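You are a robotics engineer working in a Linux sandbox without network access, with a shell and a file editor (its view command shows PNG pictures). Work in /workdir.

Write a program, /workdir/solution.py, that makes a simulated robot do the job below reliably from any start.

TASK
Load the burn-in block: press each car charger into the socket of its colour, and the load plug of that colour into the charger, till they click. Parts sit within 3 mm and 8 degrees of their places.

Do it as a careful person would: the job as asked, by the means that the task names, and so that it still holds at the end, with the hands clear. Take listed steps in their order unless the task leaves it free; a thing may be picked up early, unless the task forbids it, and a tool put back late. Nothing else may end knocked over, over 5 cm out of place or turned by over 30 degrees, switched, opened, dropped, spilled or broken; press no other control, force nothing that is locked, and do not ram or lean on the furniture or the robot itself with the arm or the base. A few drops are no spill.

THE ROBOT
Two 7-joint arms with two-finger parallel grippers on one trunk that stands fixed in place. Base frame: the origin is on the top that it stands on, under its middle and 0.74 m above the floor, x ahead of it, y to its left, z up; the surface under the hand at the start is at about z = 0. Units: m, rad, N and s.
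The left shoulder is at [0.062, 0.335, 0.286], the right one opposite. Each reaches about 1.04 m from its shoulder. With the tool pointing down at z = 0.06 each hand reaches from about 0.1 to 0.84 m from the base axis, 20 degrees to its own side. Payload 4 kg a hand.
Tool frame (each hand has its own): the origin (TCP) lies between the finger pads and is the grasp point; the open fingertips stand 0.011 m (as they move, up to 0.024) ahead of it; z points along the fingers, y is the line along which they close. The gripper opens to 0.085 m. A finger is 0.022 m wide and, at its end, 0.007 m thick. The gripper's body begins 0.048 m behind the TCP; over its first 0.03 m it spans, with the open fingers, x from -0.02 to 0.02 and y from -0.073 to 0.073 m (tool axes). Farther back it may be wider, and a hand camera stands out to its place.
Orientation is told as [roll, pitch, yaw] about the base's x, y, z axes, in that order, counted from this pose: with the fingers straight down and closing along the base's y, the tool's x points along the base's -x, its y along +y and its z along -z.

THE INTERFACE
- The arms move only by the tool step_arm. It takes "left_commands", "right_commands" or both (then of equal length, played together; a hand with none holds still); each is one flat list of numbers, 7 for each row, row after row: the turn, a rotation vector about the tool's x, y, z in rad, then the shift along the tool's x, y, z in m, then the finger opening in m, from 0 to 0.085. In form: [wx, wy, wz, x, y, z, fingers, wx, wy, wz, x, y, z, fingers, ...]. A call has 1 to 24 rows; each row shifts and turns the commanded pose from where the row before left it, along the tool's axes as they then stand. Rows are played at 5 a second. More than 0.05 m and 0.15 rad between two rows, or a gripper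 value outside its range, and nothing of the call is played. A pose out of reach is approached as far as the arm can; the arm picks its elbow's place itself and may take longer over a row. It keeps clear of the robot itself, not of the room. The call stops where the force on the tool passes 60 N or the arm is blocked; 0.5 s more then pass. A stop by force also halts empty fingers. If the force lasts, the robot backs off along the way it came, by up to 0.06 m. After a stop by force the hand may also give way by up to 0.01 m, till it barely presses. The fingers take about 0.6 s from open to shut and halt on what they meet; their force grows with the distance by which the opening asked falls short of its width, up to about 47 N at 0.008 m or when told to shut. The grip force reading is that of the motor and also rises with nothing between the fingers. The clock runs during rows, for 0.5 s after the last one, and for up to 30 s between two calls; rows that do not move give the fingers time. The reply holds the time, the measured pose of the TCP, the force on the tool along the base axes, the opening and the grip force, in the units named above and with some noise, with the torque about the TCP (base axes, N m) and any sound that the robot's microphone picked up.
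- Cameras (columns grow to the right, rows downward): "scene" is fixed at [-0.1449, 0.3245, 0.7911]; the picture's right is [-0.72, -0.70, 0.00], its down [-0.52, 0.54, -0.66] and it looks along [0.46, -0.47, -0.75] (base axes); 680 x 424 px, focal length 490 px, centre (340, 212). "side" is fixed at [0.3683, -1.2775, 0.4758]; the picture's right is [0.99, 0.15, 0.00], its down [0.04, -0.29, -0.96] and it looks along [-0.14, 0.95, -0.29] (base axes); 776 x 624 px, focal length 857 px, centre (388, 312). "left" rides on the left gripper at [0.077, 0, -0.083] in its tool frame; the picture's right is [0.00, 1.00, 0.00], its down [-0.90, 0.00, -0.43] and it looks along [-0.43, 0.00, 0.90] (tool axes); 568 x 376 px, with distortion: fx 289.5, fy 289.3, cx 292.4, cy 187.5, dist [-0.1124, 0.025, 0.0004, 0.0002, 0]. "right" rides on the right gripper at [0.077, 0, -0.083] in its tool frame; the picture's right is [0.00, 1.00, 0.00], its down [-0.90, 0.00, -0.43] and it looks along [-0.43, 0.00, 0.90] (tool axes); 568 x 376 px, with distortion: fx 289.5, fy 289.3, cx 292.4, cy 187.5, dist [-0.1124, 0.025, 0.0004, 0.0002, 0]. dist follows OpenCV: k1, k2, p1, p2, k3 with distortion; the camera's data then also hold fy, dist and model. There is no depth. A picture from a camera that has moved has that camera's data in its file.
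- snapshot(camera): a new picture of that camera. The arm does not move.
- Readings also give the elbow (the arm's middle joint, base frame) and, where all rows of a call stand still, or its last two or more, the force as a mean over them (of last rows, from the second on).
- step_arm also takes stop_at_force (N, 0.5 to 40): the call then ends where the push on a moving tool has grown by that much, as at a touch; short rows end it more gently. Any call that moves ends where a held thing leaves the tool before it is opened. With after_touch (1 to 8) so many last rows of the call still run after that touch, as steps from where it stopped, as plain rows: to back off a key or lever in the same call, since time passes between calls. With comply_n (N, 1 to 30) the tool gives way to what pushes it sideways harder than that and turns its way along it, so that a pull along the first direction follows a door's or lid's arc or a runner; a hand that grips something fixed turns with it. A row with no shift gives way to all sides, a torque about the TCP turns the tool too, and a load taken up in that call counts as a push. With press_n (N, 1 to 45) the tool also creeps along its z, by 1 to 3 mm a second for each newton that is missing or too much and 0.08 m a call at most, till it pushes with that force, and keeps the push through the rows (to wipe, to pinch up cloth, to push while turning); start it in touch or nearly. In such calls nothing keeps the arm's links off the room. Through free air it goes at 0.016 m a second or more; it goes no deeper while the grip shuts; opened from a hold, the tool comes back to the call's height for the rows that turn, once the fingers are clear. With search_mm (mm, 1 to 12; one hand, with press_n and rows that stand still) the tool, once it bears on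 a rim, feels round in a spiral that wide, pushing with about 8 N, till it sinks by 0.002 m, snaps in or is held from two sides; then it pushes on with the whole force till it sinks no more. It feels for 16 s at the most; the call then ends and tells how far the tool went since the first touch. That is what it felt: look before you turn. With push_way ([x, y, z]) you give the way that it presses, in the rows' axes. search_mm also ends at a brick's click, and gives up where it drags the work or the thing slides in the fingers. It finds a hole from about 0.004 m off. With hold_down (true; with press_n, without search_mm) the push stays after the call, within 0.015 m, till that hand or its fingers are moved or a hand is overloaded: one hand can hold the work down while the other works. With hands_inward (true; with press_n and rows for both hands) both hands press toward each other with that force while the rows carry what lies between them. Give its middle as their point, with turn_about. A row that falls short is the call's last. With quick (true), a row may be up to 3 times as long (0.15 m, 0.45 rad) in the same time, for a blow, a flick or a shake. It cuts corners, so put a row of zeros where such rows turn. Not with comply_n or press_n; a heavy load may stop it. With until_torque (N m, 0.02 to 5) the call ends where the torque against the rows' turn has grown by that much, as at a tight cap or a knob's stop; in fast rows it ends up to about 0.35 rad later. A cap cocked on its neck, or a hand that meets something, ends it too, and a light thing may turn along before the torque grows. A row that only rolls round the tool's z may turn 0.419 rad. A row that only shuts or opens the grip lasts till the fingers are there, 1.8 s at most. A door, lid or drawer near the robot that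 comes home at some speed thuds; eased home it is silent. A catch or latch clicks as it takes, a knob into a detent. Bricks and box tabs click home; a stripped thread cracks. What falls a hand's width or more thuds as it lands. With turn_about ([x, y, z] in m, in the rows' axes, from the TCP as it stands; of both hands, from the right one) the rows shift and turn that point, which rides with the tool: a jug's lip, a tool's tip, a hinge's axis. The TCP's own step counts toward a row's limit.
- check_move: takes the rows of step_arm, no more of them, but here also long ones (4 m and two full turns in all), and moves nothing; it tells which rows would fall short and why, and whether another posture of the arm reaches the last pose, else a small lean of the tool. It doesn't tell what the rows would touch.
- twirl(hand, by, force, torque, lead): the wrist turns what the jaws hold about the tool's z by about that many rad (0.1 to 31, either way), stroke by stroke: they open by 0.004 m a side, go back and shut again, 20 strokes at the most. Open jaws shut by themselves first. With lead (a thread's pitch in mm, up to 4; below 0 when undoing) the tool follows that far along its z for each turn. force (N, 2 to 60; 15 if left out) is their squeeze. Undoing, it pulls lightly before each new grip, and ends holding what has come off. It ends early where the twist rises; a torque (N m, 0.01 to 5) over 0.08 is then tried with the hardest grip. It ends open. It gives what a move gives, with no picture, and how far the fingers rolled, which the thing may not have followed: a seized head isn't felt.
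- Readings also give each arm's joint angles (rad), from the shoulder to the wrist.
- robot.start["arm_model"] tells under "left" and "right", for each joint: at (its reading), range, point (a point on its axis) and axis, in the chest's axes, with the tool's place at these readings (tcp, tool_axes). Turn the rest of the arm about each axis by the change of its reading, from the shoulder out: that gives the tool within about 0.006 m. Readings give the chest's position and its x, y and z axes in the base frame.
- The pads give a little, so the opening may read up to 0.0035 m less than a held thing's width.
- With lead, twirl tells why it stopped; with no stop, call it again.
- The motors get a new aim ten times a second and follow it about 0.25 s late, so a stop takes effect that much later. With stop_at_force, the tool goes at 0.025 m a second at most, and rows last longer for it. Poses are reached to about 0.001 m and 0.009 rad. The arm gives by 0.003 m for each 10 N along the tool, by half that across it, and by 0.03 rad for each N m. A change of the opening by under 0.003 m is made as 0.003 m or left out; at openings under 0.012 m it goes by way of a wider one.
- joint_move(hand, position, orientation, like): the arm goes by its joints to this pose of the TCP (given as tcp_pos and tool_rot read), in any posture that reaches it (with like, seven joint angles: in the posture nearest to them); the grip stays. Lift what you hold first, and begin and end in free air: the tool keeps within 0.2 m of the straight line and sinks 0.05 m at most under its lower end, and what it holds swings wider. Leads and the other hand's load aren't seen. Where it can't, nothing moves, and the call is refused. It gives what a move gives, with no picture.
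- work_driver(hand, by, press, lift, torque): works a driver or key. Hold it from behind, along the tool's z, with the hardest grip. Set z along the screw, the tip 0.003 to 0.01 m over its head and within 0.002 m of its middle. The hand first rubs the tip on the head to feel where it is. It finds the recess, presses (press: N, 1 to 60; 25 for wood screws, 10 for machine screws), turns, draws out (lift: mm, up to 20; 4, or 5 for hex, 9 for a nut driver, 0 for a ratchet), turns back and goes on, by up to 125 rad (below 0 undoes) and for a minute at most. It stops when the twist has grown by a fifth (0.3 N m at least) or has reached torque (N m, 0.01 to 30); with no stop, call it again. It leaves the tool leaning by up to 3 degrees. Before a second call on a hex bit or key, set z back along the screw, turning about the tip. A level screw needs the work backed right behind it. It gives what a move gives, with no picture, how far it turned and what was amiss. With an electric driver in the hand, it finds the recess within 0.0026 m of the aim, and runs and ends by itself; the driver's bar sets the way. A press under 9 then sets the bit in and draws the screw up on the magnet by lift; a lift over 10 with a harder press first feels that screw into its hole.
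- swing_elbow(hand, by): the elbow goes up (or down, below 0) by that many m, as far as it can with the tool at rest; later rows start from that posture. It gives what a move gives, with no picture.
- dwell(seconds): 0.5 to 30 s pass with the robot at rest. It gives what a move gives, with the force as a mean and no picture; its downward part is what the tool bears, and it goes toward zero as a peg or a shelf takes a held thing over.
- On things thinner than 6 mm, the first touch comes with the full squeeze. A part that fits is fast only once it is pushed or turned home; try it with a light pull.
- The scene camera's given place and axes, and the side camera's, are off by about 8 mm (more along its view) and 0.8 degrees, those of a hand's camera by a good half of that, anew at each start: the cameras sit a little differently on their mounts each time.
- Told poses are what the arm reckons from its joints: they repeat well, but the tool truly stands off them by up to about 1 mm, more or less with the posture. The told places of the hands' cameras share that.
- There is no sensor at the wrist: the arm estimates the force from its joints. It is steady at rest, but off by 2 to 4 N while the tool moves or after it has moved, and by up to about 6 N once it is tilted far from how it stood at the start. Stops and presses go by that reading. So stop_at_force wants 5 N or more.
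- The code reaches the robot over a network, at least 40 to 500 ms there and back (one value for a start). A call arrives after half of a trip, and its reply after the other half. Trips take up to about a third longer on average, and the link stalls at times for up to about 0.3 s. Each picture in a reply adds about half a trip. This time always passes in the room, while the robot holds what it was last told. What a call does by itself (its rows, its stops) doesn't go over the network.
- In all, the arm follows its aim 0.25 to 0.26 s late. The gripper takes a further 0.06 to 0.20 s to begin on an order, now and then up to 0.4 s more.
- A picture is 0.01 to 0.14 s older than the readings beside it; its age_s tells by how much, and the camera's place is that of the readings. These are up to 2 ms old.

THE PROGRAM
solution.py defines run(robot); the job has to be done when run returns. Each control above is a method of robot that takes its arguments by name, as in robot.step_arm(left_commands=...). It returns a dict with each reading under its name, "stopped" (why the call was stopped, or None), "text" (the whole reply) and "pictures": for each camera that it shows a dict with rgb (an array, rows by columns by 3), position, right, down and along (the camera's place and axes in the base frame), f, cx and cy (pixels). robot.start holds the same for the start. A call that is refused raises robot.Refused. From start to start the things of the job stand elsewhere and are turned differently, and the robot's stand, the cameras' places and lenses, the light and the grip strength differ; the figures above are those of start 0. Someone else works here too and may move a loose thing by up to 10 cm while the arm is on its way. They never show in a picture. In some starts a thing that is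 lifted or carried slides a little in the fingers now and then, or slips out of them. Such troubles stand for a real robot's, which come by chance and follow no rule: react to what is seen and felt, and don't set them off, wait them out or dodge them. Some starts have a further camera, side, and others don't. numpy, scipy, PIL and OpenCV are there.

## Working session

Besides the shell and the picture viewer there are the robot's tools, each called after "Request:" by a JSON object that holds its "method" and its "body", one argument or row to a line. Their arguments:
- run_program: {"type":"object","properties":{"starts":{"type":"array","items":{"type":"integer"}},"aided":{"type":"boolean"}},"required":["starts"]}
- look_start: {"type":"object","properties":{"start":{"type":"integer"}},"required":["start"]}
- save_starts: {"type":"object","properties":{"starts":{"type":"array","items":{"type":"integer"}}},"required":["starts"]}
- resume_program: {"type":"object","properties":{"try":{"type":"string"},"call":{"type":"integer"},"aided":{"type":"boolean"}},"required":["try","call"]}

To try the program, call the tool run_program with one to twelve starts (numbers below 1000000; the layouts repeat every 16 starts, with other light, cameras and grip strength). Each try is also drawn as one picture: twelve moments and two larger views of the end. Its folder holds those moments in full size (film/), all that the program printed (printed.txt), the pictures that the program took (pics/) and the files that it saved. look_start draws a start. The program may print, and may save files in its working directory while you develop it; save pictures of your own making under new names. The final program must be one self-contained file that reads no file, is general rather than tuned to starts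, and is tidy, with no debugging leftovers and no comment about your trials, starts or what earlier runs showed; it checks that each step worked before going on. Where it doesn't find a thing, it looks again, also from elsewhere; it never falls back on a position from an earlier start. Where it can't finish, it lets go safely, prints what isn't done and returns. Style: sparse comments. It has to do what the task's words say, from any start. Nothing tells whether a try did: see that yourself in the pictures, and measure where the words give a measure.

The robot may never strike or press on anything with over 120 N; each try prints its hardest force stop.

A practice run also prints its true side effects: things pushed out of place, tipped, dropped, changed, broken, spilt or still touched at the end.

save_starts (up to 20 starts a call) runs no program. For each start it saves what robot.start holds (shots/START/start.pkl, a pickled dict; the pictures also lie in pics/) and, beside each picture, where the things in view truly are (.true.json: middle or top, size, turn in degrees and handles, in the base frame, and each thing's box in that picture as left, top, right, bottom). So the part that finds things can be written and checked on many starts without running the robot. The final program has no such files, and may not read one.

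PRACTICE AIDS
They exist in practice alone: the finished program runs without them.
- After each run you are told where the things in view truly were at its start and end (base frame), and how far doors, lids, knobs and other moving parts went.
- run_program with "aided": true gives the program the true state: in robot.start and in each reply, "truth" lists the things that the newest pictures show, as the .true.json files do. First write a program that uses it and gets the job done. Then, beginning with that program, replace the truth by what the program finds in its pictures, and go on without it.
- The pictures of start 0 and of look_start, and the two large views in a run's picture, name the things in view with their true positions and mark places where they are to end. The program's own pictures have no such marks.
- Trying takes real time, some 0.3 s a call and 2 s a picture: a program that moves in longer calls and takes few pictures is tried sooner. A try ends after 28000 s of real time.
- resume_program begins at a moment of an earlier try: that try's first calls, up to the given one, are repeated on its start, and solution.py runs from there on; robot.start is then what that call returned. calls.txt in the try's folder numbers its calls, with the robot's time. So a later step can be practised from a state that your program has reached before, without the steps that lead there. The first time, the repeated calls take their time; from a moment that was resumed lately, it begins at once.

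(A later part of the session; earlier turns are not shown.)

```bash
cd /workdir && wc -l src/*.py && cat src/10_motion.py
```

```text
  441 src/10_motion.py
  476 src/20_vision.py
  136 src/25_grips.py
  638 src/30_task.py
 1691 total
"""Loads the burn-in block: each charger into its socket, then each load plug into its charger."""
import contextlib
import functools
import itertools
from dataclasses import dataclass, field

import cv2
import numpy as np
from scipy.optimize import least_squares
from scipy.spatial.transform import Rotation

UP = np.array([0.0, 0.0, 1.0])
TOOL_DOWN = np.diag([-1.0, 1.0, -1.0])
CAMERA_AT = np.array([0.077, 0.0, -0.083])
CAMERA_AXES = np.array([[0.0, -0.9028, -0.43], [1.0, 0.0, 0.0], [0.0, -0.43, 0.9028]])
WIDE_OPEN = 0.085
COLOURS = ("red", "white", "blue", "yellow")

# The fixture, in the block's frame: origin on the bench under its middle, y along the sockets.
MAT_Z, BLOCK_Z, RING_Z, SOCKET_Z = 0.012, 0.060, 0.0622, 0.063
SOCKET_RADIUS, SOCKET_PITCH = 0.019, 0.060
RINGS = [(x, y) for x in (-0.015, 0.065) for y in (0.19, 0.26)]
HOLDERS = [(x, -y) for x, y in RINGS]


class Setback(Exception):
    """A step did not work; the caller may look again and retry."""


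# ---------------------------------------------------------------- geometry

def unit(v):
    v = np.asarray(v, float)
    return v / np.linalg.norm(v, axis=-1, keepdims=True)


def turn(axis, angle):
    return Rotation.from_rotvec(np.asarray(axis, float) * angle).as_matrix()


def frame(z, y=None):
    """Axes with the given z, and y as near to the given one as can be."""
    z = unit(z)
    y = np.eye(3)[np.argmin(np.abs(z))] if y is None else np.asarray(y, float)
    y = unit(y - z * (z @ y))
    return np.column_stack([np.cross(y, z), y, z])


def angle_about(axis, a, b):
    return np.arctan2(axis @ np.cross(a, b), a @ b - (a @ axis) * (b @ axis))


def wrap(angle, period=2 * np.pi):
    return (angle + period / 2) % period - period / 2


@dataclass
class Pose:
    p: np.ndarray
    R: np.ndarray = field(default_factory=lambda: np.eye(3))

    def __matmul__(self, other):
        return Pose(self.p + self.R @ other.p, self.R @ other.R)

    def __call__(self, points):
        return np.asarray(points) @ self.R.T + self.p

    def inv(self):
        return Pose(-self.R.T @ self.p, self.R.T)

    def shifted(self, by):
        return Pose(self.p + by, self.R)

    def nudged(self, six):
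        return self @ Pose(np.asarray(six[:3], float), turn(six[3:6], 1.0))


def spun(angle):
    return Pose(np.zeros(3), turn(UP, angle))


@dataclass
class Solid:
    """A box whose edges along z are rounded; with full rounding, a cylinder."""
    pose: Pose
    half: tuple
    rounding: float = 0.0


def box(pose, low, high, rounding=0.0):
    low, high = np.array(low, float), np.array(high, float)
    return Solid(pose @ Pose((low + high) / 2), (high - low) / 2, rounding)


def rod(a, b, radius):
    a, b = np.array(a, float), np.array(b, float)
    return Solid(Pose((a + b) / 2, frame(b - a)), (radius, radius, np.linalg.norm(b - a) / 2), radius)


class Obstacles:
    def __init__(self, solids):
        self.R = np.array([s.pose.R for s in solids])
        self.origin = np.array([s.pose.p @ s.pose.R for s in solids])
        self.rounding = np.array([s.rounding for s in solids])
        self.core = np.array([s.half for s in solids]) - np.outer(self.rounding, [1, 1, 0])

    def distances(self, points, which=slice(None)):
        d = np.abs(points @ self.R[which] - self.origin[which, None]) - self.core[which, None]
        x, y, z = d[..., 0], d[..., 1], d[..., 2]
        side = np.hypot(np.maximum(x, 0), np.maximum(y, 0)) + np.minimum(np.maximum(x, y), 0)
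        side -= self.rounding[which, None]
        return np.hypot(np.maximum(side, 0), np.maximum(z, 0)) + np.minimum(np.maximum(side, z), 0)

    def gap(self, points, radii=0.0, most=0.05):
        """The least distance from a set of spheres (or from each of several sets) to any solid."""
        flat = points.reshape(-1, 3)
        middle = flat.mean(0)
        reach = np.linalg.norm(flat - middle, axis=1).max() + np.max(radii)
        near = self.distances(middle[None])[:, 0] < reach + most
        return (self.distances(flat, near).reshape(-1, *points.shape[:-1]) - radii).min((0, -1), initial=most)


def fixture_solids(block):
    solids = [box(block, (-0.35, -0.39, -0.05), (0.49, 1.35, 0.0)),
              box(block, (-0.085, -0.31, -0.01), (0.235, 0.31, MAT_Z)),
              box(block, (-0.0475, -0.14, 0.0), (0.0475, 0.14, 0.016), 0.006),
              box(block, (-0.0375, -0.125, 0.0), (0.0375, 0.125, BLOCK_Z)),
              box(block, (-0.019, -0.109, 0.0), (0.019, 0.109, SOCKET_Z), 0.019),
              box(block, (0.03, -0.115, 0.025), (0.046, -0.095, 0.047))]
    solids += [rod(block((x, y, 0.0)), block((x, y, 0.038)), 0.019) for x, y in RINGS]
    solids += [box(block, (x - 0.012, y - 0.016, 0.0), (x + 0.012, y + 0.016, 0.026), 0.004) for x, y in HOLDERS]
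    return solids


def room_solids(block):
    """The wall, its shelf, the leaflets and the rack of boxes round the fixture."""
    slope = block @ Pose(np.array([0.245, 0.0, 0.0]), turn((0, 1, 0), 0.56))
    return [box(block, (0.48, -1.5, -0.8), (0.8, 1.5, 1.5)),
            box(block, (0.11, -0.29, 0.725), (0.6, 0.6, 1.0)),
            box(block, (0.36, -0.24, 0.55), (0.6, 0.5, 0.8)),
            box(slope, (0.0, -0.25, -0.01), (0.2, 0.25, 0.325)),
            box(slope, (0.0, 0.4, -0.01), (0.2, 1.1, 0.325)),
            box(block, (-0.07, 0.371, 0.0), (0.17, 0.56, 0.035)),
            box(block, (-0.053, 0.38, 0.0), (0.153, 0.55, 0.133))]


def unseen_solids():
    """Where the arms don't go before the bench has been seen."""
    base = Pose(np.zeros(3))
    return [box(base, (-1, -1.5, -1), (1, 1.5, 0.15)), box(base, (0.34, -1.5, 0.725), (1, 1.5, 1)),
            box(base, (0.6, -1.5, 0), (1, 1.5, 1))]


def stand_solids():
    """The camera mast between the arms."""
    return [rod((0, 0, 0), (0, 0, 0.1), 0.052),
            box(Pose(np.zeros(3)), (-0.11, -0.032, 0.09), (0.08, 0.032, 0.128)),
            rod((-0.005, 0, 0.12), (-0.17, 0, 0.77), 0.03),
            rod((-0.14, -0.08, 0.86), (-0.14, 0.08, 0.86), 0.09)]


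# ---------------------------------------------------------------- the hand's shape

def lattice(xs, ys, zs):
    return np.array(list(itertools.product(xs, ys, zs)), float)


def fingertip(opening):
    """How far the fingertips stand ahead of the TCP."""
    return np.sqrt(0.0572 ** 2 - (opening / 2 - 0.005) ** 2) - 0.033


@functools.lru_cache(64)
def finger_points(opening):
    tip, half = fingertip(opening), opening / 2
    points = []
    for back, thick, wide in ((0, 7, 11), (4, 7.5, 11), (9, 8, 11), (15, 10, 11), (22, 12, 11), (29, 15, 12),
                              (34, 20, 20), (38, 27, 20), (46, 33, 20)):
        ys = half + np.linspace(0, thick, 2 + int(thick > 14)) / 1000
        points.append(lattice(np.linspace(-wide, wide, 5) / 1000, ys, [tip - back / 1000]))
    knuckle = lattice(np.linspace(-0.02, 0.02, 5), [0.065 + 0.1 * opening], [-0.062])
    points += [knuckle + (points[-1][2::3] - knuckle) * share for share in (-0.3, 0.0, 0.33, 0.66)]
    points = np.vstack(points)
    return np.vstack([points, points * [1, -1, 1]])


def body_spheres():
    """The gripper's body with its side box and cameras, and the wrist, as x, y, z, radius."""
    groups = [(lattice([0], [-0.022, 0, 0.022], [-0.066, -0.085]), 0.022),
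              (lattice([-0.044], [-0.01, 0.01], [-0.091, -0.109]), 0.014),
              (lattice([0.081], [0], [-0.096]), 0.023),
              (lattice([0.052], [0], [-0.113]), 0.012),
              (lattice([0.066], [-0.033, -0.011, 0.011, 0.033], [-0.149]), 0.02),
              (lattice([0], [0], np.arange(-0.125, -0.3, -0.028)), 0.046)]
    return np.vstack([np.column_stack([c, np.full(len(c), r)]) for c, r in groups])


BODY = body_spheres()


# ---------------------------------------------------------------- kinematics

class Chain:
    UPPER_ARM, FOREARM, HAND = 0.421, 0.3143, 0.3095

    def __init__(self, start, name):
        model = start["arm_model"][name]
        chest = Pose(np.array(start["chest position"]), np.array(start["chest axes"]).T)
        self.zero = np.array(model["at"])
        self.low, self.high = np.array(model["range"]).T
        self.points = chest(model["point"])
        self.axes = unit(np.array(model["axis"]) @ chest.R.T)
        self.tool = chest @ Pose(np.array(model["tcp"]), frame(model["tool_axes"][2], model["tool_axes"][1]))
        self.cross = np.array([np.cross(np.eye(3), a) for a in self.axes])
        self.cross2 = self.cross @ self.cross
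        self.shoulder = np.append(self.points[0, :2], self.points[1, 2])

    def forward(self, q):
        """The tool's pose, and a point on each joint's axis and that axis."""
        d = (q - self.zero)[:, None, None]
        turns = np.eye(3) + np.sin(d) * self.cross + (1 - np.cos(d)) * self.cross2
        R, p = np.eye(3), np.zeros(3)
        points, axes = np.empty((7, 3)), np.empty((7, 3))
        for i in range(7):
            points[i], axes[i] = R @ self.points[i] + p, R @ self.axes[i]
            R = R @ turns[i]
            p = points[i] - R @ self.points[i]
        return Pose(p, R) @ self.tool, points, axes

    def slack(self, q):
        return np.minimum(q - self.low, self.high - q)

    def inverse(self, pose, swivel):
        """The elbow-up posture with the third joint at `swivel`, or None."""
        wrist = pose.p - self.HAND * pose.R[:, 2]
        d = wrist - self.shoulder
        a, b = self.UPPER_ARM, self.FOREARM
        cosine = (d @ d - a * a - b * b) / (2 * a * b)
        if not np.cos(self.high[3]) < cosine < 0.97:
            return None
        bend = np.arccos(cosine)
        lean = np.arctan2(np.hypot(d[0], d[1]), d[2]) - np.arctan2(b * np.sin(bend), a + b * cosine)
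        q = np.array([np.arctan2(d[1], d[0]) * np.sign(self.axes[0, 2]), lean, swivel, bend, 0.0, 1.0, 0.0])
        moving = [0, 1, 3]
        for _ in range(12):
            _, points, axes = self.forward(q)
            miss = wrist - points[5]
            if miss @ miss < 1e-8:
                break
            step = np.linalg.lstsq(np.cross(axes[moving], points[5] - points[moving]).T, miss, rcond=None)[0]
            q[moving] += step * min(1.0, 0.5 / np.abs(step).max())
        else:
            return None
        q[4] += angle_about(axes[4], axes[5], np.cross(points[5] - points[4], pose.R[:, 2]))
        for joint, column in ((5, 2), (6, 0)):
            tool, _, axes = self.forward(q)
            q[joint] += angle_about(axes[joint], tool.R[:, column], pose.R[:, column])
        q = wrap(q)
        return q if self.slack(q).min() > 0 else None


# ---------------------------------------------------------------- an arm

class Arm:
    SLACK = np.array([0.3, 0.2, 0.3, 0.03, 0.3, 0.08, 0.22])

    def __init__(self, robot, name):
        self.robot, self.name = robot, name
        self.chain = Chain(robot.start, name)
        self.opening = WIDE_OPEN
        self.load = np.empty((0, 3))
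        self.mount = Pose(np.zeros(3))
        self.obstacles = self.parked = None
        self.sounds = []
        self.read(robot.start)
        self.aim = self.pose

    def read(self, reply):
        def value(key):
            return np.array(reply[f"{self.name}_{key}"], float)

        self.pose = Pose(value("tcp_pos"), Rotation.from_euler("xyz", value("tool_rot")).as_matrix() @ TOOL_DOWN)
        self.q, self.force, self.width = value("joint angles"), value("force"), float(value("grip_width"))
        self.stopped = reply["stopped"]
        if reply.get("heard"):
            self.sounds.append(str(reply["heard"]))

    def solids(self, q):
        tool, points, _ = self.chain.forward(q)
        hand = box(tool, (-0.055, -0.075, -0.17), (0.1, 0.075, 0.025))
        return [rod(points[1], points[3], 0.06), rod(points[3], points[5], 0.055), rod(points[5], tool.p, 0.05), hand]

    def pedestal(self):
        return rod(self.chain.shoulder * [1, 1, 0], self.chain.shoulder + 0.05 * UP, 0.05)

    # -- planning

    def hand_gap(self, pose, opening=None, loaded=True):
        fingers = finger_points(max(self.opening, self.width) if opening is None else opening)
        points = np.vstack([fingers, self.load]) if loaded else fingers
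        return min(self.obstacles.gap(pose(points)), self.body_gap(pose))

    def body_gap(self, pose):
        return self.obstacles.gap(pose(BODY[:, :3]), BODY[:, 3])

    def link_gap(self, q):
        tool, points, _ = self.chain.forward(q)
        upper = np.linspace(points[1], points[3], 9)
        links = np.vstack([upper[3:], np.linspace(points[3], points[5], 7)])
        folded = np.linalg.norm(tool(BODY[:, :3])[:, None] - upper, axis=2).min(1) - BODY[:, 3] - 0.05
        return min(self.obstacles.gap(links, 0.055), folded.min())

    def gap(self, q):
        return min(self.link_gap(q), self.hand_gap(self.chain.forward(q)[0]))

    def posture(self, *poses, near=None):
        """The best posture for the first pose that also serves the others, as (cost, joints), or None."""
        near = self.q if near is None else near
        found = []
        for swivel in (0.0, 0.45, -0.45, 0.9, -0.9):
            qs = list(itertools.takewhile(self.suits, (self.chain.inverse(p, swivel) for p in poses)))
            if len(qs) == len(poses) and np.ptp(qs, axis=0).max() < 1.7:
                found.append((np.abs(qs[0] - near).max() + 2 * abs(swivel), qs[0]))
            if found and found[-1][0] < 2 * abs(swivel) + 1.0:
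                break
        return min(found, key=lambda item: item[0], default=None)

    def suits(self, q):
        return (q is not None and (self.chain.slack(q) > self.SLACK).all() and q[5] > 0.25
                and abs(q[0]) < 1.8 and self.link_gap(q) > 0.015)

    def clear_way(self, a, b, margin):
        count = int(np.abs(b - a) @ [25, 25, 15, 20, 10, 12, 5]) + 3
        shares = np.random.default_rng(0).permutation(np.linspace(0, 1, count))
        return all(self.gap(a + (b - a) * s) > margin for s in shares)

    def raised(self, q, height):
        pose = self.chain.forward(q)[0]
        for outward in (0.0, 0.05, 0.1):
            shift = height * UP + outward * unit((pose.p - self.chain.shoulder) * [1, 1, 0])
            above = self.chain.inverse(pose.shifted(shift), q[2])
            if above is not None and np.abs(above - q).max() < 1.2:
                return above
        return q

    def route(self, start, goal, margin):
        """Postures that lead clear of everything from start to goal: by way of a lift, else by a random search."""
        def clear(a, b):
            return self.gap(b) > margin and self.clear_way(a, b, margin)

        def grow(tree, q):
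            for path in sorted(tree, key=lambda path: np.abs(path[-1] - q).max())[:3]:
                if clear(path[-1], q):
                    tree.append(path + [q])
                    return tree[-1]
            return None

        if clear(start, goal):
            return [start, goal]
        trees = [[start]], [[goal]]
        for height in (0.05, 0.1, 0.17):
            for tree in trees:
                grow(tree, self.raised(tree[0][0], height))
            for out, back in sorted(itertools.product(*trees), key=lambda pair: len(pair[0] + pair[1]))[1:]:
                if clear(out[-1], back[-1]):
                    return out + back[::-1]
        rng = np.random.default_rng(1)
        for spread in np.linspace(0.15, 0.6, 400):
            a, b = (tree[rng.integers(len(tree))][-1] for tree in trees)
            q = np.clip(a + (b - a) * rng.uniform(0, 1, 7) + rng.normal(0, spread, 7),
                        self.chain.low + 0.1, self.chain.high - 0.1)
            if self.chain.forward(q)[0].p[2] < 0.33 and q[5] > 0.2 and self.gap(q) > margin:
                out, back = (grow(tree, q) for tree in trees)
                if out and back:
                    return out + back[-2::-1]
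        return None

    # -- moving

    def swing(self, a, b, pose=None, splits=4):
        """Moves the joints from a to b, in pieces that keep the tool near a straight line."""
        line = np.array([self.chain.forward(q)[0].p for q in np.linspace(a, b, 9)])
        bulge = np.linalg.norm(line - np.linspace(line[0], line[-1], 9), axis=1).max()
        if bulge < 0.1 and line[:, 2].min() > min(line[0, 2], line[-1, 2]) - 0.02:
            target = pose or self.chain.forward(b)[0]
            angles = Rotation.from_matrix(target.R @ TOOL_DOWN).as_euler("xyz")
            with contextlib.suppress(self.robot.Refused):
                self.read(self.robot.joint_move(hand=self.name, position=target.p.tolist(),
                                                orientation=angles.tolist(), like=b.tolist()))
                self.aim = self.pose if self.stopped else target
                if self.stopped:
                    raise Setback(self.stopped)
                return
        if not splits:
            raise Setback("a move was refused")
        self.swing(a, (a + b) / 2, None, splits - 1)
        self.swing((a + b) / 2, b, pose, splits - 1)

    def travel(self, pose, goal):
        """Goes through free air to `pose` in the posture `goal`."""
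        room = 0.8 * min(self.gap(self.q), self.gap(goal))
        route = self.route(self.q, goal, min(0.02, room - 0.002)) or self.route(self.q, goal, min(0.006, room - 0.004))
        if not route:
            raise Setback("there is no clear way for the arm")
        for a, b in zip(route, route[1:]):
            self.swing(a, b, pose if b is goal else None)

    def go(self, pose, *later):
        choice = self.posture(pose, *later)
        if choice is None:
            raise Setback("out of reach")
        self.travel(pose, choice[1])

    def slide(self, pose, step=0.02, rows=1, **options):
        """Moves the tool in a straight line; tells whether it got there without a stop."""
        spin = Rotation.from_matrix(self.aim.R.T @ pose.R).as_rotvec()
        shift = pose.p - self.aim.p
        rows = int(np.clip(np.ceil(max(np.linalg.norm(shift) / step, np.linalg.norm(spin) / 0.1)), rows, 24))
        commands = []
        for i in range(rows):
            R = self.aim.R @ turn(spin, i / rows)
            commands += [*spin / rows, *R.T @ shift / rows, self.opening]
        self.read(self.robot.step_arm(**{f"{self.name}_commands": [float(c) for c in commands]}, **options))
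        self.aim = self.pose if self.stopped else pose
        return not self.stopped

    def settle(self, pose):
        """Takes out what the joints' friction has left of the way to `pose`."""
        for _ in range(2):
            short = pose.p - self.pose.p
            if np.linalg.norm(short) > 0.005:
                raise Setback("the hand fell short")
            if np.linalg.norm(short) > 0.0007:
                self.slide(self.aim.shifted(0.8 * short), rows=2)

    def fingers(self, opening):
        self.opening = float(np.clip(opening, 0.0, WIDE_OPEN))
        self.slide(self.aim, rows=3)

    def camera_pose(self, tool):
        return tool @ Pose(CAMERA_AT, CAMERA_AXES) @ self.mount
```

```bash
cd /workdir && cat src/20_vision.py
```

```text
# ---------------------------------------------------------------- pictures

class Picture:
    """A hand camera's picture, freed of distortion."""
    MARGIN = 24

    def __init__(self, data, arm):
        self.arm, self.tool = arm, arm.pose
        self.told = Pose(np.array(data["position"], float), frame(data["along"], data["down"]))
        self.focal = np.array([data["f"], data.get("fy", data["f"])], float)
        self.centre = np.array([data["cx"], data["cy"]], float) + self.MARGIN
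        height, width = data["rgb"].shape[:2]
        self.size = np.array([width, height]) + 2 * self.MARGIN
        lens, pinhole = ([[self.focal[0], 0, c[0]], [0, self.focal[1], c[1]], [0, 0, 1]]
                         for c in (self.centre - self.MARGIN, self.centre))
        u, v = cv2.initUndistortRectifyMap(np.array(lens), np.array(data.get("dist", [0.0] * 5), float), None,
                                           np.array(pinhole), tuple(self.size.tolist()), cv2.CV_32FC1)
        rgb = cv2.GaussianBlur(np.asarray(data["rgb"], np.float32), (0, 0), 0.6)
        self.rgb = cv2.remap(rgb, u, v, cv2.INTER_CUBIC, borderMode=cv2.BORDER_REPLICATE).clip(1, 255)
        self.blind = (u < 1) | (v < 1) | (u > width - 2) | (v > height - 2)
        self.maps = {}
        for finger in np.split(finger_points(arm.width), 2):
            self.blind |= self.shadow(self.tool(finger), 6)

    @property
    def pose(self):
        return self.told @ self.arm.mount

    def pixels(self, points):
        local = self.pose.inv()(points)
        return local[..., :2] / np.maximum(local[..., 2:], 1e-3) * self.focal + self.centre

    def rays(self, pixels):
        flat = (np.asarray(pixels, float) - self.centre) / self.focal
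        return unit(np.concatenate([flat, np.ones_like(flat[..., :1])], -1)) @ self.pose.R.T

    def on_level(self, pixels, z):
        rays, eye = self.rays(pixels), self.pose.p
        return eye + rays * (z - eye[2]) / np.minimum(rays[..., 2:], -0.05)

    def shadow(self, points, grow=0):
        """The pixels that the hull of these points covers."""
        mask = np.zeros(self.size[::-1], np.uint8)
        hull = cv2.convexHull(np.int32(np.round(self.pixels(points).clip(-5000, 5000))))
        cv2.fillConvexPoly(mask, hull, 1)
        return cv2.polylines(mask, [hull], True, 1, 2 * grow + 1) > 0

    def sees(self, pixels):
        u, v = np.moveaxis(np.clip(np.round(pixels), 0, self.size - 1).astype(int), -1, 0)
        return ~self.blind[v, u]

    def likeness(self, colour):
        """How much each pixel looks like that colour, whatever its shading; 1 is a fair threshold."""
        if colour not in self.maps:
            r, g, b = cv2.split(self.rgb)
            low, top = np.minimum(np.minimum(r, g), b), np.maximum(np.maximum(r, g), b) + 10
            if colour == "red":
                value = (r - g - np.abs(g - b) / 2) / top / 0.25
            elif colour == "yellow":
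                value = (np.minimum(r, g) - b - np.maximum(g - r, 0)) / top / 0.3
            elif colour == "blue":
                value = (b - np.maximum(r, g)) / top / 0.3
            elif colour == "light":
                value = np.log(low) / 3
            else:
                bright = np.minimum(top / np.median(top[~self.blind]), 1.0)
                value = (low / top * (0.5 + 0.5 * bright) - 0.4) / 0.35
            self.maps[colour] = value
        return self.maps[colour]

    def disc(self, radius):
        size = int(radius * self.focal[0] / self.pose.p[2] + 0.5) * 2 + 1
        return cv2.getStructuringElement(cv2.MORPH_ELLIPSE, (size, size))

    def patches(self, colour):
        """The likeness with print and highlights filled in."""
        if (colour, "filled") not in self.maps:
            gap = self.disc(0.0015 if colour in ("white", "light") else 0.003)
            self.maps[colour, "filled"] = cv2.morphologyEx(self.likeness(colour), cv2.MORPH_CLOSE, gap)
        return self.maps[colour, "filled"]


def sample(image, pixels):
    return cv2.remap(image, np.float32(pixels), None, cv2.INTER_LINEAR, borderMode=cv2.BORDER_REPLICATE)


def fit_circle(points):
    middle = points[:, :2].mean(0)
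    flat = points[:, :2] - middle
    fit = np.linalg.lstsq(np.column_stack([2 * flat, np.ones(len(flat))]), (flat ** 2).sum(1), rcond=None)[0]
    radii = np.linalg.norm(flat - fit[:2], axis=1)
    return middle + fit[:2], radii.mean(), radii.std()


def rings_in(picture):
    """The socket rings in view, as colour and outline."""
    found = {}
    for colour in COLOURS:
        value = picture.rgb.min(2) / 150 if colour == "white" else picture.likeness(colour)
        for level in (1.0, 1.25, 1.5, 0.8):
            outlines, tree = cv2.findContours(np.uint8((value > level) & ~picture.blind), cv2.RETR_CCOMP,
                                              cv2.CHAIN_APPROX_NONE)
            for i, outline in enumerate(outlines):
                if tree[0, i, 2] < 0 or len(outline) < 40:
                    continue
                _, radius, spread = fit_circle(picture.on_level(outline[:, 0], RING_Z))
                if abs(radius - SOCKET_RADIUS) < 0.003 and spread < found.get(colour, (0.0008,))[0]:
                    found[colour] = spread, outline[:, 0]
    return {colour: outline for colour, (_, outline) in found.items()}


def ring_centre(picture, outline, z=RING_Z):
    return fit_circle(picture.on_level(outline, z))[0]


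def socket_row(rings):
    """The block's rough pose and each colour's place along it, if these rings make a row of four."""
    centres = {colour: ring_centre(picture, outline) for picture, colour, outline in rings}
    if len(centres) < len(COLOURS):
        return None
    order = sorted(centres, key=lambda colour: centres[colour][1])
    points = np.array([centres[colour] for colour in order])
    places = SOCKET_PITCH * (np.arange(4) - 1.5)
    way = unit(points[-1] - points[0])
    if np.abs(points - points.mean(0) - np.outer(places, way)).max() > 0.012:
        return None
    return Pose(np.append(points.mean(0), 0.0), frame(UP, np.append(way, 0.0))), dict(zip(order, places))


def calibrate(arm, rings, block, places):
    """Finds the camera's true seat on the hand together with the block's pose."""
    def moved(x):
        return block.nudged([x[6], x[7], x[8], 0, 0, x[9]])

    def errors(x):
        arm.mount = Pose(np.zeros(3)).nudged(x[:6])
        off = [ring_centre(picture, outline, RING_Z + x[8]) - moved(x)((0, places[colour], 0))[:2]
               for picture, colour, outline in rings if colour != "white"]
        return np.concatenate([np.ravel(off) / 0.0005, x[:3] / 0.004, x[3:6] / 0.008, [x[8] / 0.0004]])

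    x = least_squares(errors, np.zeros(10), loss="soft_l1", x_scale=0.001).x
    if np.median(np.abs(errors(x))) > 2:
        raise Setback("the views of the sockets don't agree")
    return moved(x)


def match_slot(picture, top):
    """The slot in a charger's face near `top`, as its pose and how well it shows."""
    steps = np.arange(-56, 57) * 0.00025
    pixels = picture.pixels(top + lattice(steps, steps, [0.0])).reshape(len(steps), len(steps), 2)
    patch = sample(picture.rgb.max(2), pixels)
    x, y = np.meshgrid(steps[20:-20], steps[20:-20], indexing="ij")
    within = np.float32(np.hypot(x, y) < 0.009)

    def match(angle):
        along, across = x * np.cos(angle) + y * np.sin(angle), y * np.cos(angle) - x * np.sin(angle)
        bright = np.clip(np.maximum(np.abs(along) - 0.0062, np.abs(across) - 0.0025) / 0.001 + 0.5, 0, 1)
        scores = np.nan_to_num(cv2.matchTemplate(patch, np.float32(bright), cv2.TM_CCOEFF_NORMED, mask=within))
        i, j = np.unravel_index(scores.argmax(), scores.shape)
        return scores[i, j], angle, np.array([i - 20, j - 20, 0]) * 0.00025

    rough = max(map(match, np.radians(np.arange(0, 180, 10))), key=lambda m: m[0])[1]
    score, angle, shift = max(map(match, rough + np.radians(np.arange(-8, 8.1, 0.5))), key=lambda m: m[0])
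    return Pose(top + shift, turn(UP, angle)), score


def find_slot(picture, foot, heights):
    """The slot of the charger that stands over `foot`, at whatever height its face is."""
    slot, _ = max((match_slot(picture, foot + z * UP) for z in heights), key=lambda match: match[1])
    eye = picture.pose.p
    ray = slot.p - eye
    height = eye[2] + ray[2] * ((foot - eye)[:2] @ ray[:2]) / (ray[:2] @ ray[:2])
    return match_slot(picture, np.append(foot[:2], np.clip(height, slot.p[2] - 0.012, slot.p[2] + 0.012)))


# ---------------------------------------------------------------- the parts

def lathe(*profile):
    angles = np.linspace(0, 2 * np.pi, 24, endpoint=False)
    return np.array([(r * np.cos(a), r * np.sin(a), z) for z, r in profile for a in angles]) / 1000


@dataclass(eq=False)
class Shape:
    """A part's form about its middle: z points from its tip to its back, x along its width."""
    name: str
    pieces: list
    coloured: int
    round: bool
    length: float
    slope: float
    bare: float

    @property
    def points(self):
        return np.vstack(self.pieces)

    def resting(self, at, R, level):
        return Pose(np.array([at[0], at[1], level - (self.points @ R[2]).min()]), R)

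    def lying(self, at, heading, level, roll=0.0):
        """The pose at rest on a level top, with the back toward `heading`."""
        axis = np.array([np.cos(heading), np.sin(heading), self.slope])
        return self.resting(at, frame(axis, UP) @ turn(UP, roll), level)

    def solids(self, pose):
        return [box(pose, piece.min(0), piece.max(0), piece[:, 0].max() if self.round else 0.0)
                for piece in self.pieces]


CHARGER = Shape("charger", [lathe((30, 13), (8, 13)), lathe((8, 10.3), (-20.5, 10.3), (-28, 5.5))],
                coloured=2, round=True, length=0.06, slope=0.087, bare=0.0)
PLUG = Shape("plug", [lattice((-0.01, 0.01), (-0.006, 0.006), (-0.0125, 0.0215)),
                      lattice((-0.006, 0.006), (-0.00225, 0.00225), (-0.0215, -0.0125))],
             coloured=1, round=False, length=0.043, slope=0.0, bare=-0.007)


def outline(picture, shape, pose, top_only):
    """Points of the coloured body's silhouette, in its own frame, with their outward ways in the picture."""
    hulls, (body, *rest) = [], shape.pieces
    if top_only:
        body = body[(np.sign(body - body.mean(0)) * pose.R[2] > 0.5).any(1)]
    for piece in (body, *rest):
        pixels = picture.pixels(pose(piece))
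        order = cv2.convexHull(np.float32(pixels), returnPoints=False)[:, 0]
        sides = np.roll(pixels[order], -1, axis=0) - pixels[order]
        hulls.append((piece[order], pixels[order], sides, unit(sides[:, ::-1] * [1, -1] + 1e-9)))
    points, normals = [], []
    for i, (corners, pixels, sides, outward) in enumerate(hulls[:shape.coloured]):
        run = np.append(0, np.cumsum(np.linalg.norm(sides, axis=1)))
        steps = np.linspace(0, run[-1], 56, endpoint=False)
        side = np.searchsorted(run, steps, side="right") - 1
        share = ((steps - run[side]) / np.diff(run)[side])[:, None]
        spots = pixels[side] + share * sides[side]
        free = np.ones(len(steps), bool)
        for _, others, _, ways in hulls[:i] + hulls[i + 1:]:
            free &= (spots @ ways.T - (others * ways).sum(1)).max(1) > 0.3
        points.append((corners[side] + share * (np.roll(corners, -1, axis=0) - corners)[side])[free])
        normals.append(outward[side][free])
    return np.vstack(points), np.vstack(normals)


def edges(picture, shape, colour, pose, reach, scenery):
    """For each visible silhouette point: the point, the plane of sight through the nearest edge, and its strength."""
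    # The upright faces of a white plug mirror the bench, so only its top stands out.
    top_only = colour == "white" and not shape.round
    points, normals = outline(picture, shape, pose, top_only)
    world, eye = pose(points), picture.pose.p
    pixels = picture.pixels(world)
    seen = picture.sees(pixels) & picture.sees(pixels + 3 * normals) & scenery.in_sight(world, eye)
    share = seen.mean()
    if seen.sum() < 8:
        return points[:0], points[:0], np.empty(0), 0.0
    points, normals, pixels = points[seen], normals[seen], pixels[seen]
    width = max(2.0, reach * picture.focal[0] / np.linalg.norm(pose.p - eye))
    offsets = np.arange(-np.ceil(width) - 2.5, np.ceil(width) + 2.6, 0.5)
    across = pixels[:, None] + offsets[:, None] * normals[:, None]
    profile = sample(picture.patches("light" if top_only else colour), across).clip(0.0, 2.0)
    fall = (profile[:, :-8] + profile[:, 2:-6] - profile[:, 6:-2] - profile[:, 8:]) / 2
    fall *= np.clip(sample(picture.patches(colour), across[:, :-8]) * 4 - 2.4, 0, 1)
    offsets = offsets[4:-4]
    best = 1 + np.argmax((fall * np.exp(-0.5 * (offsets / width) ** 2))[:, 1:-1], axis=1)
    before, peak, after = (fall[np.arange(len(best)), best + k] for k in (-1, 0, 1))
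    fine = np.clip((after - before) / np.maximum(2 * peak - before - after, 1e-6) / 4, -0.5, 0.5)
    found = pixels + (offsets[best] + fine)[:, None] * normals
    planes = unit(np.cross(picture.rays(found), picture.rays(found + normals[:, ::-1] * [1, -1])))
    return points, planes, np.clip(peak / (0.12 if colour == "white" else 0.25) - 0.5, 0, 1), share


def tint(pictures, pose):
    """How much colour shows on a part; glare can make a coloured one look almost white."""
    spots = pose(lattice([-0.004, 0, 0.004], [0], np.linspace(-0.008, 0.016, 7)))[None]
    return max(np.median([sample(picture.likeness(colour), picture.pixels(spots)) for picture in pictures])
               for colour in COLOURS if colour != "white")


def fit_pose(pictures, shape, colour, pose, freedom, scenery, reaches=(0.008, 0.005, 0.003, 0.002)):
    """Draws the silhouette onto the edges; `freedom` is how far shifts and turns may stray. Gives pose and merit."""
    stiffness = np.append(freedom, 0.0001) ** -2
    strayed = np.zeros(7)
    for reach in reaches:
        found = [edges(picture, shape, colour, pose, reach, scenery) for picture in pictures]
        points, planes, strength = (np.concatenate([f[k] for f in found]) for k in range(3))
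        if len(points) < 12:
            return pose, 0.0
        eyes = np.concatenate([np.tile(p.pose.p, (len(f[0]), 1)) for p, f in zip(pictures, found)])

        def misses():
            return ((pose(points) - eyes) * planes).sum(1) + strayed[6]

        for _ in range(4):
            weight = strength / (1 + (misses() / (0.3 * reach)) ** 2) / 0.001 ** 2
            J = np.column_stack([planes, np.cross(points @ pose.R.T, planes), np.ones(len(points))])
            step = -np.linalg.solve(J.T @ (J * weight[:, None]) + np.diag(stiffness),
                                    J.T @ (weight * misses()) + strayed * stiffness)
            strayed += step
            pose = Pose(pose.p + step[:3], turn(step[3:6], 1.0) @ pose.R)
    agreement = np.mean(strength * np.exp(-0.5 * (misses() / 0.001) ** 2))
    if colour == "white":
        agreement *= np.clip((0.55 - tint(pictures, pose)) / 0.3, 0, 1)
    return pose, agreement * min(1.0, max(f[3] for f in found) / 0.8)


FLAT = np.array([0.02, 0.02, 0.00001, 0.0002, 0.0002, 1.0])
LOOSE = np.array([0.02, 0.02, 0.001, 0.04, 0.04, 1.0])
STANDING = np.array([0.0005, 0.0005, 0.01, 0.01, 0.01, 0.03])
FREE = np.array([0.02, 0.02, 0.01, 0.4, 0.4, 1.0])


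def blobs(picture, colour):
    """Patches of that colour that are about a part's size, as middle and end pixels."""
    for level in (1.0, 1.2, 1.4, 0.8) if colour == "white" else (1.0, 1.4, 0.8):
        mask = np.uint8((picture.patches(colour) > level) & ~picture.blind)
        mask = cv2.morphologyEx(mask, cv2.MORPH_OPEN, picture.disc(0.0055))
        for patch in cv2.findContours(mask, cv2.RETR_EXTERNAL, cv2.CHAIN_APPROX_SIMPLE)[0]:
            flat = np.float32(picture.on_level(patch[:, 0], 0.02)[:, :2])
            moments = cv2.moments(flat)
            if 0.00025 < moments["m00"] < 0.003:
                middle = np.array([moments["m10"], moments["m01"], 0.02 * moments["m00"]]) / moments["m00"]
                yield middle, np.arctan2(2 * moments["mu11"], moments["mu20"] - moments["mu02"]) / 2


class Scenery:
    """What stands round the parts: what they can rest on, and what can hide them."""

    def __init__(self, block, others):
        self.block = block
        fixture = fixture_solids(block)
        self.fixture = Obstacles(fixture)
        self.raised = Obstacles(fixture[2:])
        self.tall = Obstacles(fixture[3:] + others)
        self.tops = Obstacles([fixture[0], fixture[1], fixture[3]])

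    def in_sight(self, points, eye):
        steps = np.array([0.006, 0.014, 0.024, 0.036, 0.05, 0.07, 0.09, 0.11, 0.135])
        way = points[:, None] + steps[:, None] * unit(eye - points)[:, None]
        near = self.tall.distances(way[len(way) // 2]).min(1) < 0.08
        if not near.any():
            return np.ones(len(points), bool)
        return self.tall.distances(way.reshape(-1, 3), near).min(0).reshape(len(points), -1).min(1) > -0.0005

    def level(self, at):
        """The height of the bench, mat or block at that spot."""
        heights = self.block.p[2] + np.array([0.0, MAT_Z, BLOCK_Z])
        under = np.diag(self.tops.distances(np.column_stack([np.tile(at[:2], (3, 1)), heights - 0.002]))) < 0
        return heights[under].max() if under.any() else -np.inf

    def on_title(self, at):
        x, y, _ = self.block.inv()(at)
        return abs(x - 0.215) < 0.012 and abs(y - 0.21) < 0.08


@dataclass(eq=False)
class Sighting:
    shape: Shape
    colour: str
    pose: Pose
    merit: float
    flat: bool = False
    sure: bool = False

    def near(self, other, distance=0.025):
        return self.colour == other.colour and np.linalg.norm(self.pose.p - other.pose.p) < distance


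def merit_of(sighting):
    return sighting.merit


def guesses(picture, middle, heading, scenery):
    """The ways in which a part could rest so as to show at this patch."""
    ray = unit(middle - picture.pose.p)

    def at(z):
        return middle + ray * (z - middle[2]) / ray[2]

    block = scenery.block
    for level in block.p[2] + np.array([BLOCK_Z, MAT_Z, 0.0]):
        if scenery.level(at(level + 0.008)) >= level:
            for shape, way in itertools.product((CHARGER, PLUG), (heading, heading + np.pi)):
                pose = shape.lying(at(level + shape.points[:, 1].max()), way, level)
                yield shape, pose.shifted(-0.004 * pose.R[:, 2])
            yield CHARGER, CHARGER.resting(at(level + 0.026), frame(-UP), level)
            for yaw in np.arange(4) * np.pi / 4:
                yield PLUG, PLUG.resting(at(level + 0.017), turn(UP, yaw) @ frame(-UP), level)
            break
    for shape, places, z in ((CHARGER, RINGS, 0.042), (PLUG, HOLDERS, 0.0385)):
        for x, y in places:
            if np.linalg.norm(block((x, y, z + 0.01)) - at(z + 0.01)) < 0.015:
                yield shape, block @ Pose(np.array([x, y, z]), turn(UP, np.pi / 2))


def sightings(picture, colour, scenery):
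    """For each patch of that colour, the best reading of it as a charger and as a plug."""
    found, tried = [], []
    for middle, heading in blobs(picture, colour):
        if any(np.linalg.norm(middle - t) < 0.004 for t in tried):
            continue
        tried.append(middle)
        for shape, pose in guesses(picture, middle, heading, scenery):
            pose, merit = fit_pose([picture], shape, colour, pose, LOOSE, scenery)
            if colour == "white" and scenery.on_title(pose.p):
                merit /= 2
            found.append(Sighting(shape, colour, pose, merit))
    return best_apart(found, by_shape=True)


def best_apart(found, by_shape=False):
    kept = []
    for s in sorted(found, key=merit_of, reverse=True):
        if s.merit > 0.35 and not any(s.near(t) and (s.shape is t.shape or not by_shape) for t in kept):
            kept.append(s)
    return kept


def turned_round(pose, shift):
    return pose @ Pose(np.array([0.0, 0.0, shift]), turn((0, 1, 0), np.pi))


def tab_evidence(picture, pose):
    """Above 0 if the plug's stripes, which lie by its tab, are at the end where this pose has the tab."""
    facing = unit(picture.pose.p - pose.p) @ pose.R[:, 1]
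    scores = []
    for way in (pose, turned_round(pose, 0.009)):
        along = np.linspace(-0.011, 0.001, 24, endpoint=False)
        pixels = picture.pixels(way(lattice(np.linspace(-0.0055, 0.0055, 15), [0.006 * np.sign(facing)], along)))
        if not picture.sees(pixels).all():
            return 0.0
        patch = sample(picture.rgb, pixels.reshape(15, 24, 2))
        ripple = np.linalg.norm(np.exp(2j * np.pi * along / 0.003) @ patch.mean(0)) / 24
        lettering = np.linalg.norm(np.diff(patch, 2, axis=0).std((0, 1)))
        scores.append(np.log((ripple + 0.5) / (lettering + 0.5)))
    return (scores[0] - scores[1]) * abs(facing)


def examine(pictures, guess, scenery, crowded=False):
    """The full pose that explains some close pictures best, starting from a guess."""
    shape, colour = guess.shape, guess.colour
    rolls = (0.0,) if shape.round else (0.0, np.pi / 2)

    def fit(start, freedom):
        return Sighting(shape, colour, *fit_pose(pictures, shape, colour, start, freedom, scenery))

    def facing_right(part, freedom):
        evidence = sum(tab_evidence(picture, part.pose) for picture in pictures) if shape is PLUG else np.inf
        part = fit(turned_round(part.pose, 0.009), freedom) if evidence < 0 else part
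        part.sure = abs(evidence) > 1.2
        return part

    ways = [guess.pose] + [turned_round(guess.pose, 0.008)] * shape.round
    starts = [way.nudged([0, 0, 0, pitch, 0, 0]) @ spun(roll)
              for way in ways for pitch in (0.0, 0.45, -0.45) for roll in rolls]
    free = facing_right(max((fit(start, FREE) for start in starts), key=merit_of), FREE)
    free.sure &= len(pictures) > 1
    rival_merit = free.merit
    if len(pictures) > 1 and scenery.tops.gap(free.pose(shape.points)) < -0.006:
        free.merit *= 0.3
    level = scenery.level(free.pose((0, 0, 0.004)))
    if abs(free.pose.R[2, 2]) > 0.7 or not np.isfinite(level):
        return free

    heading = np.arctan2(free.pose.R[1, 2], free.pose.R[0, 2])
    spot = pictures[-1].on_level(pictures[-1].pixels(free.pose.p), level + 0.009)
    flat, *rivals = sorted((fit(shape.lying(spot, heading, level, roll), FLAT) for roll in rolls),
                           key=merit_of, reverse=True)
    flat = facing_right(flat, FLAT)
    points = flat.pose(shape.points)
    if scenery.fixture.gap(points) < -0.0018:
        return free
    borne = all(scenery.level(flat.pose((0, 0, z))) == level for z in shape.length * np.array([-0.35, 0.45]))
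    borne &= not crowded and (level > BLOCK_Z / 2 or scenery.raised.gap(points) > 0.003)
    flat.flat = True
    flat.sure &= len(pictures) > 1 or (borne and all(rival.merit < flat.merit - 0.1 for rival in rivals))
    return flat if flat.merit > rival_merit - (0.22 if borne else 0.07) else free
```

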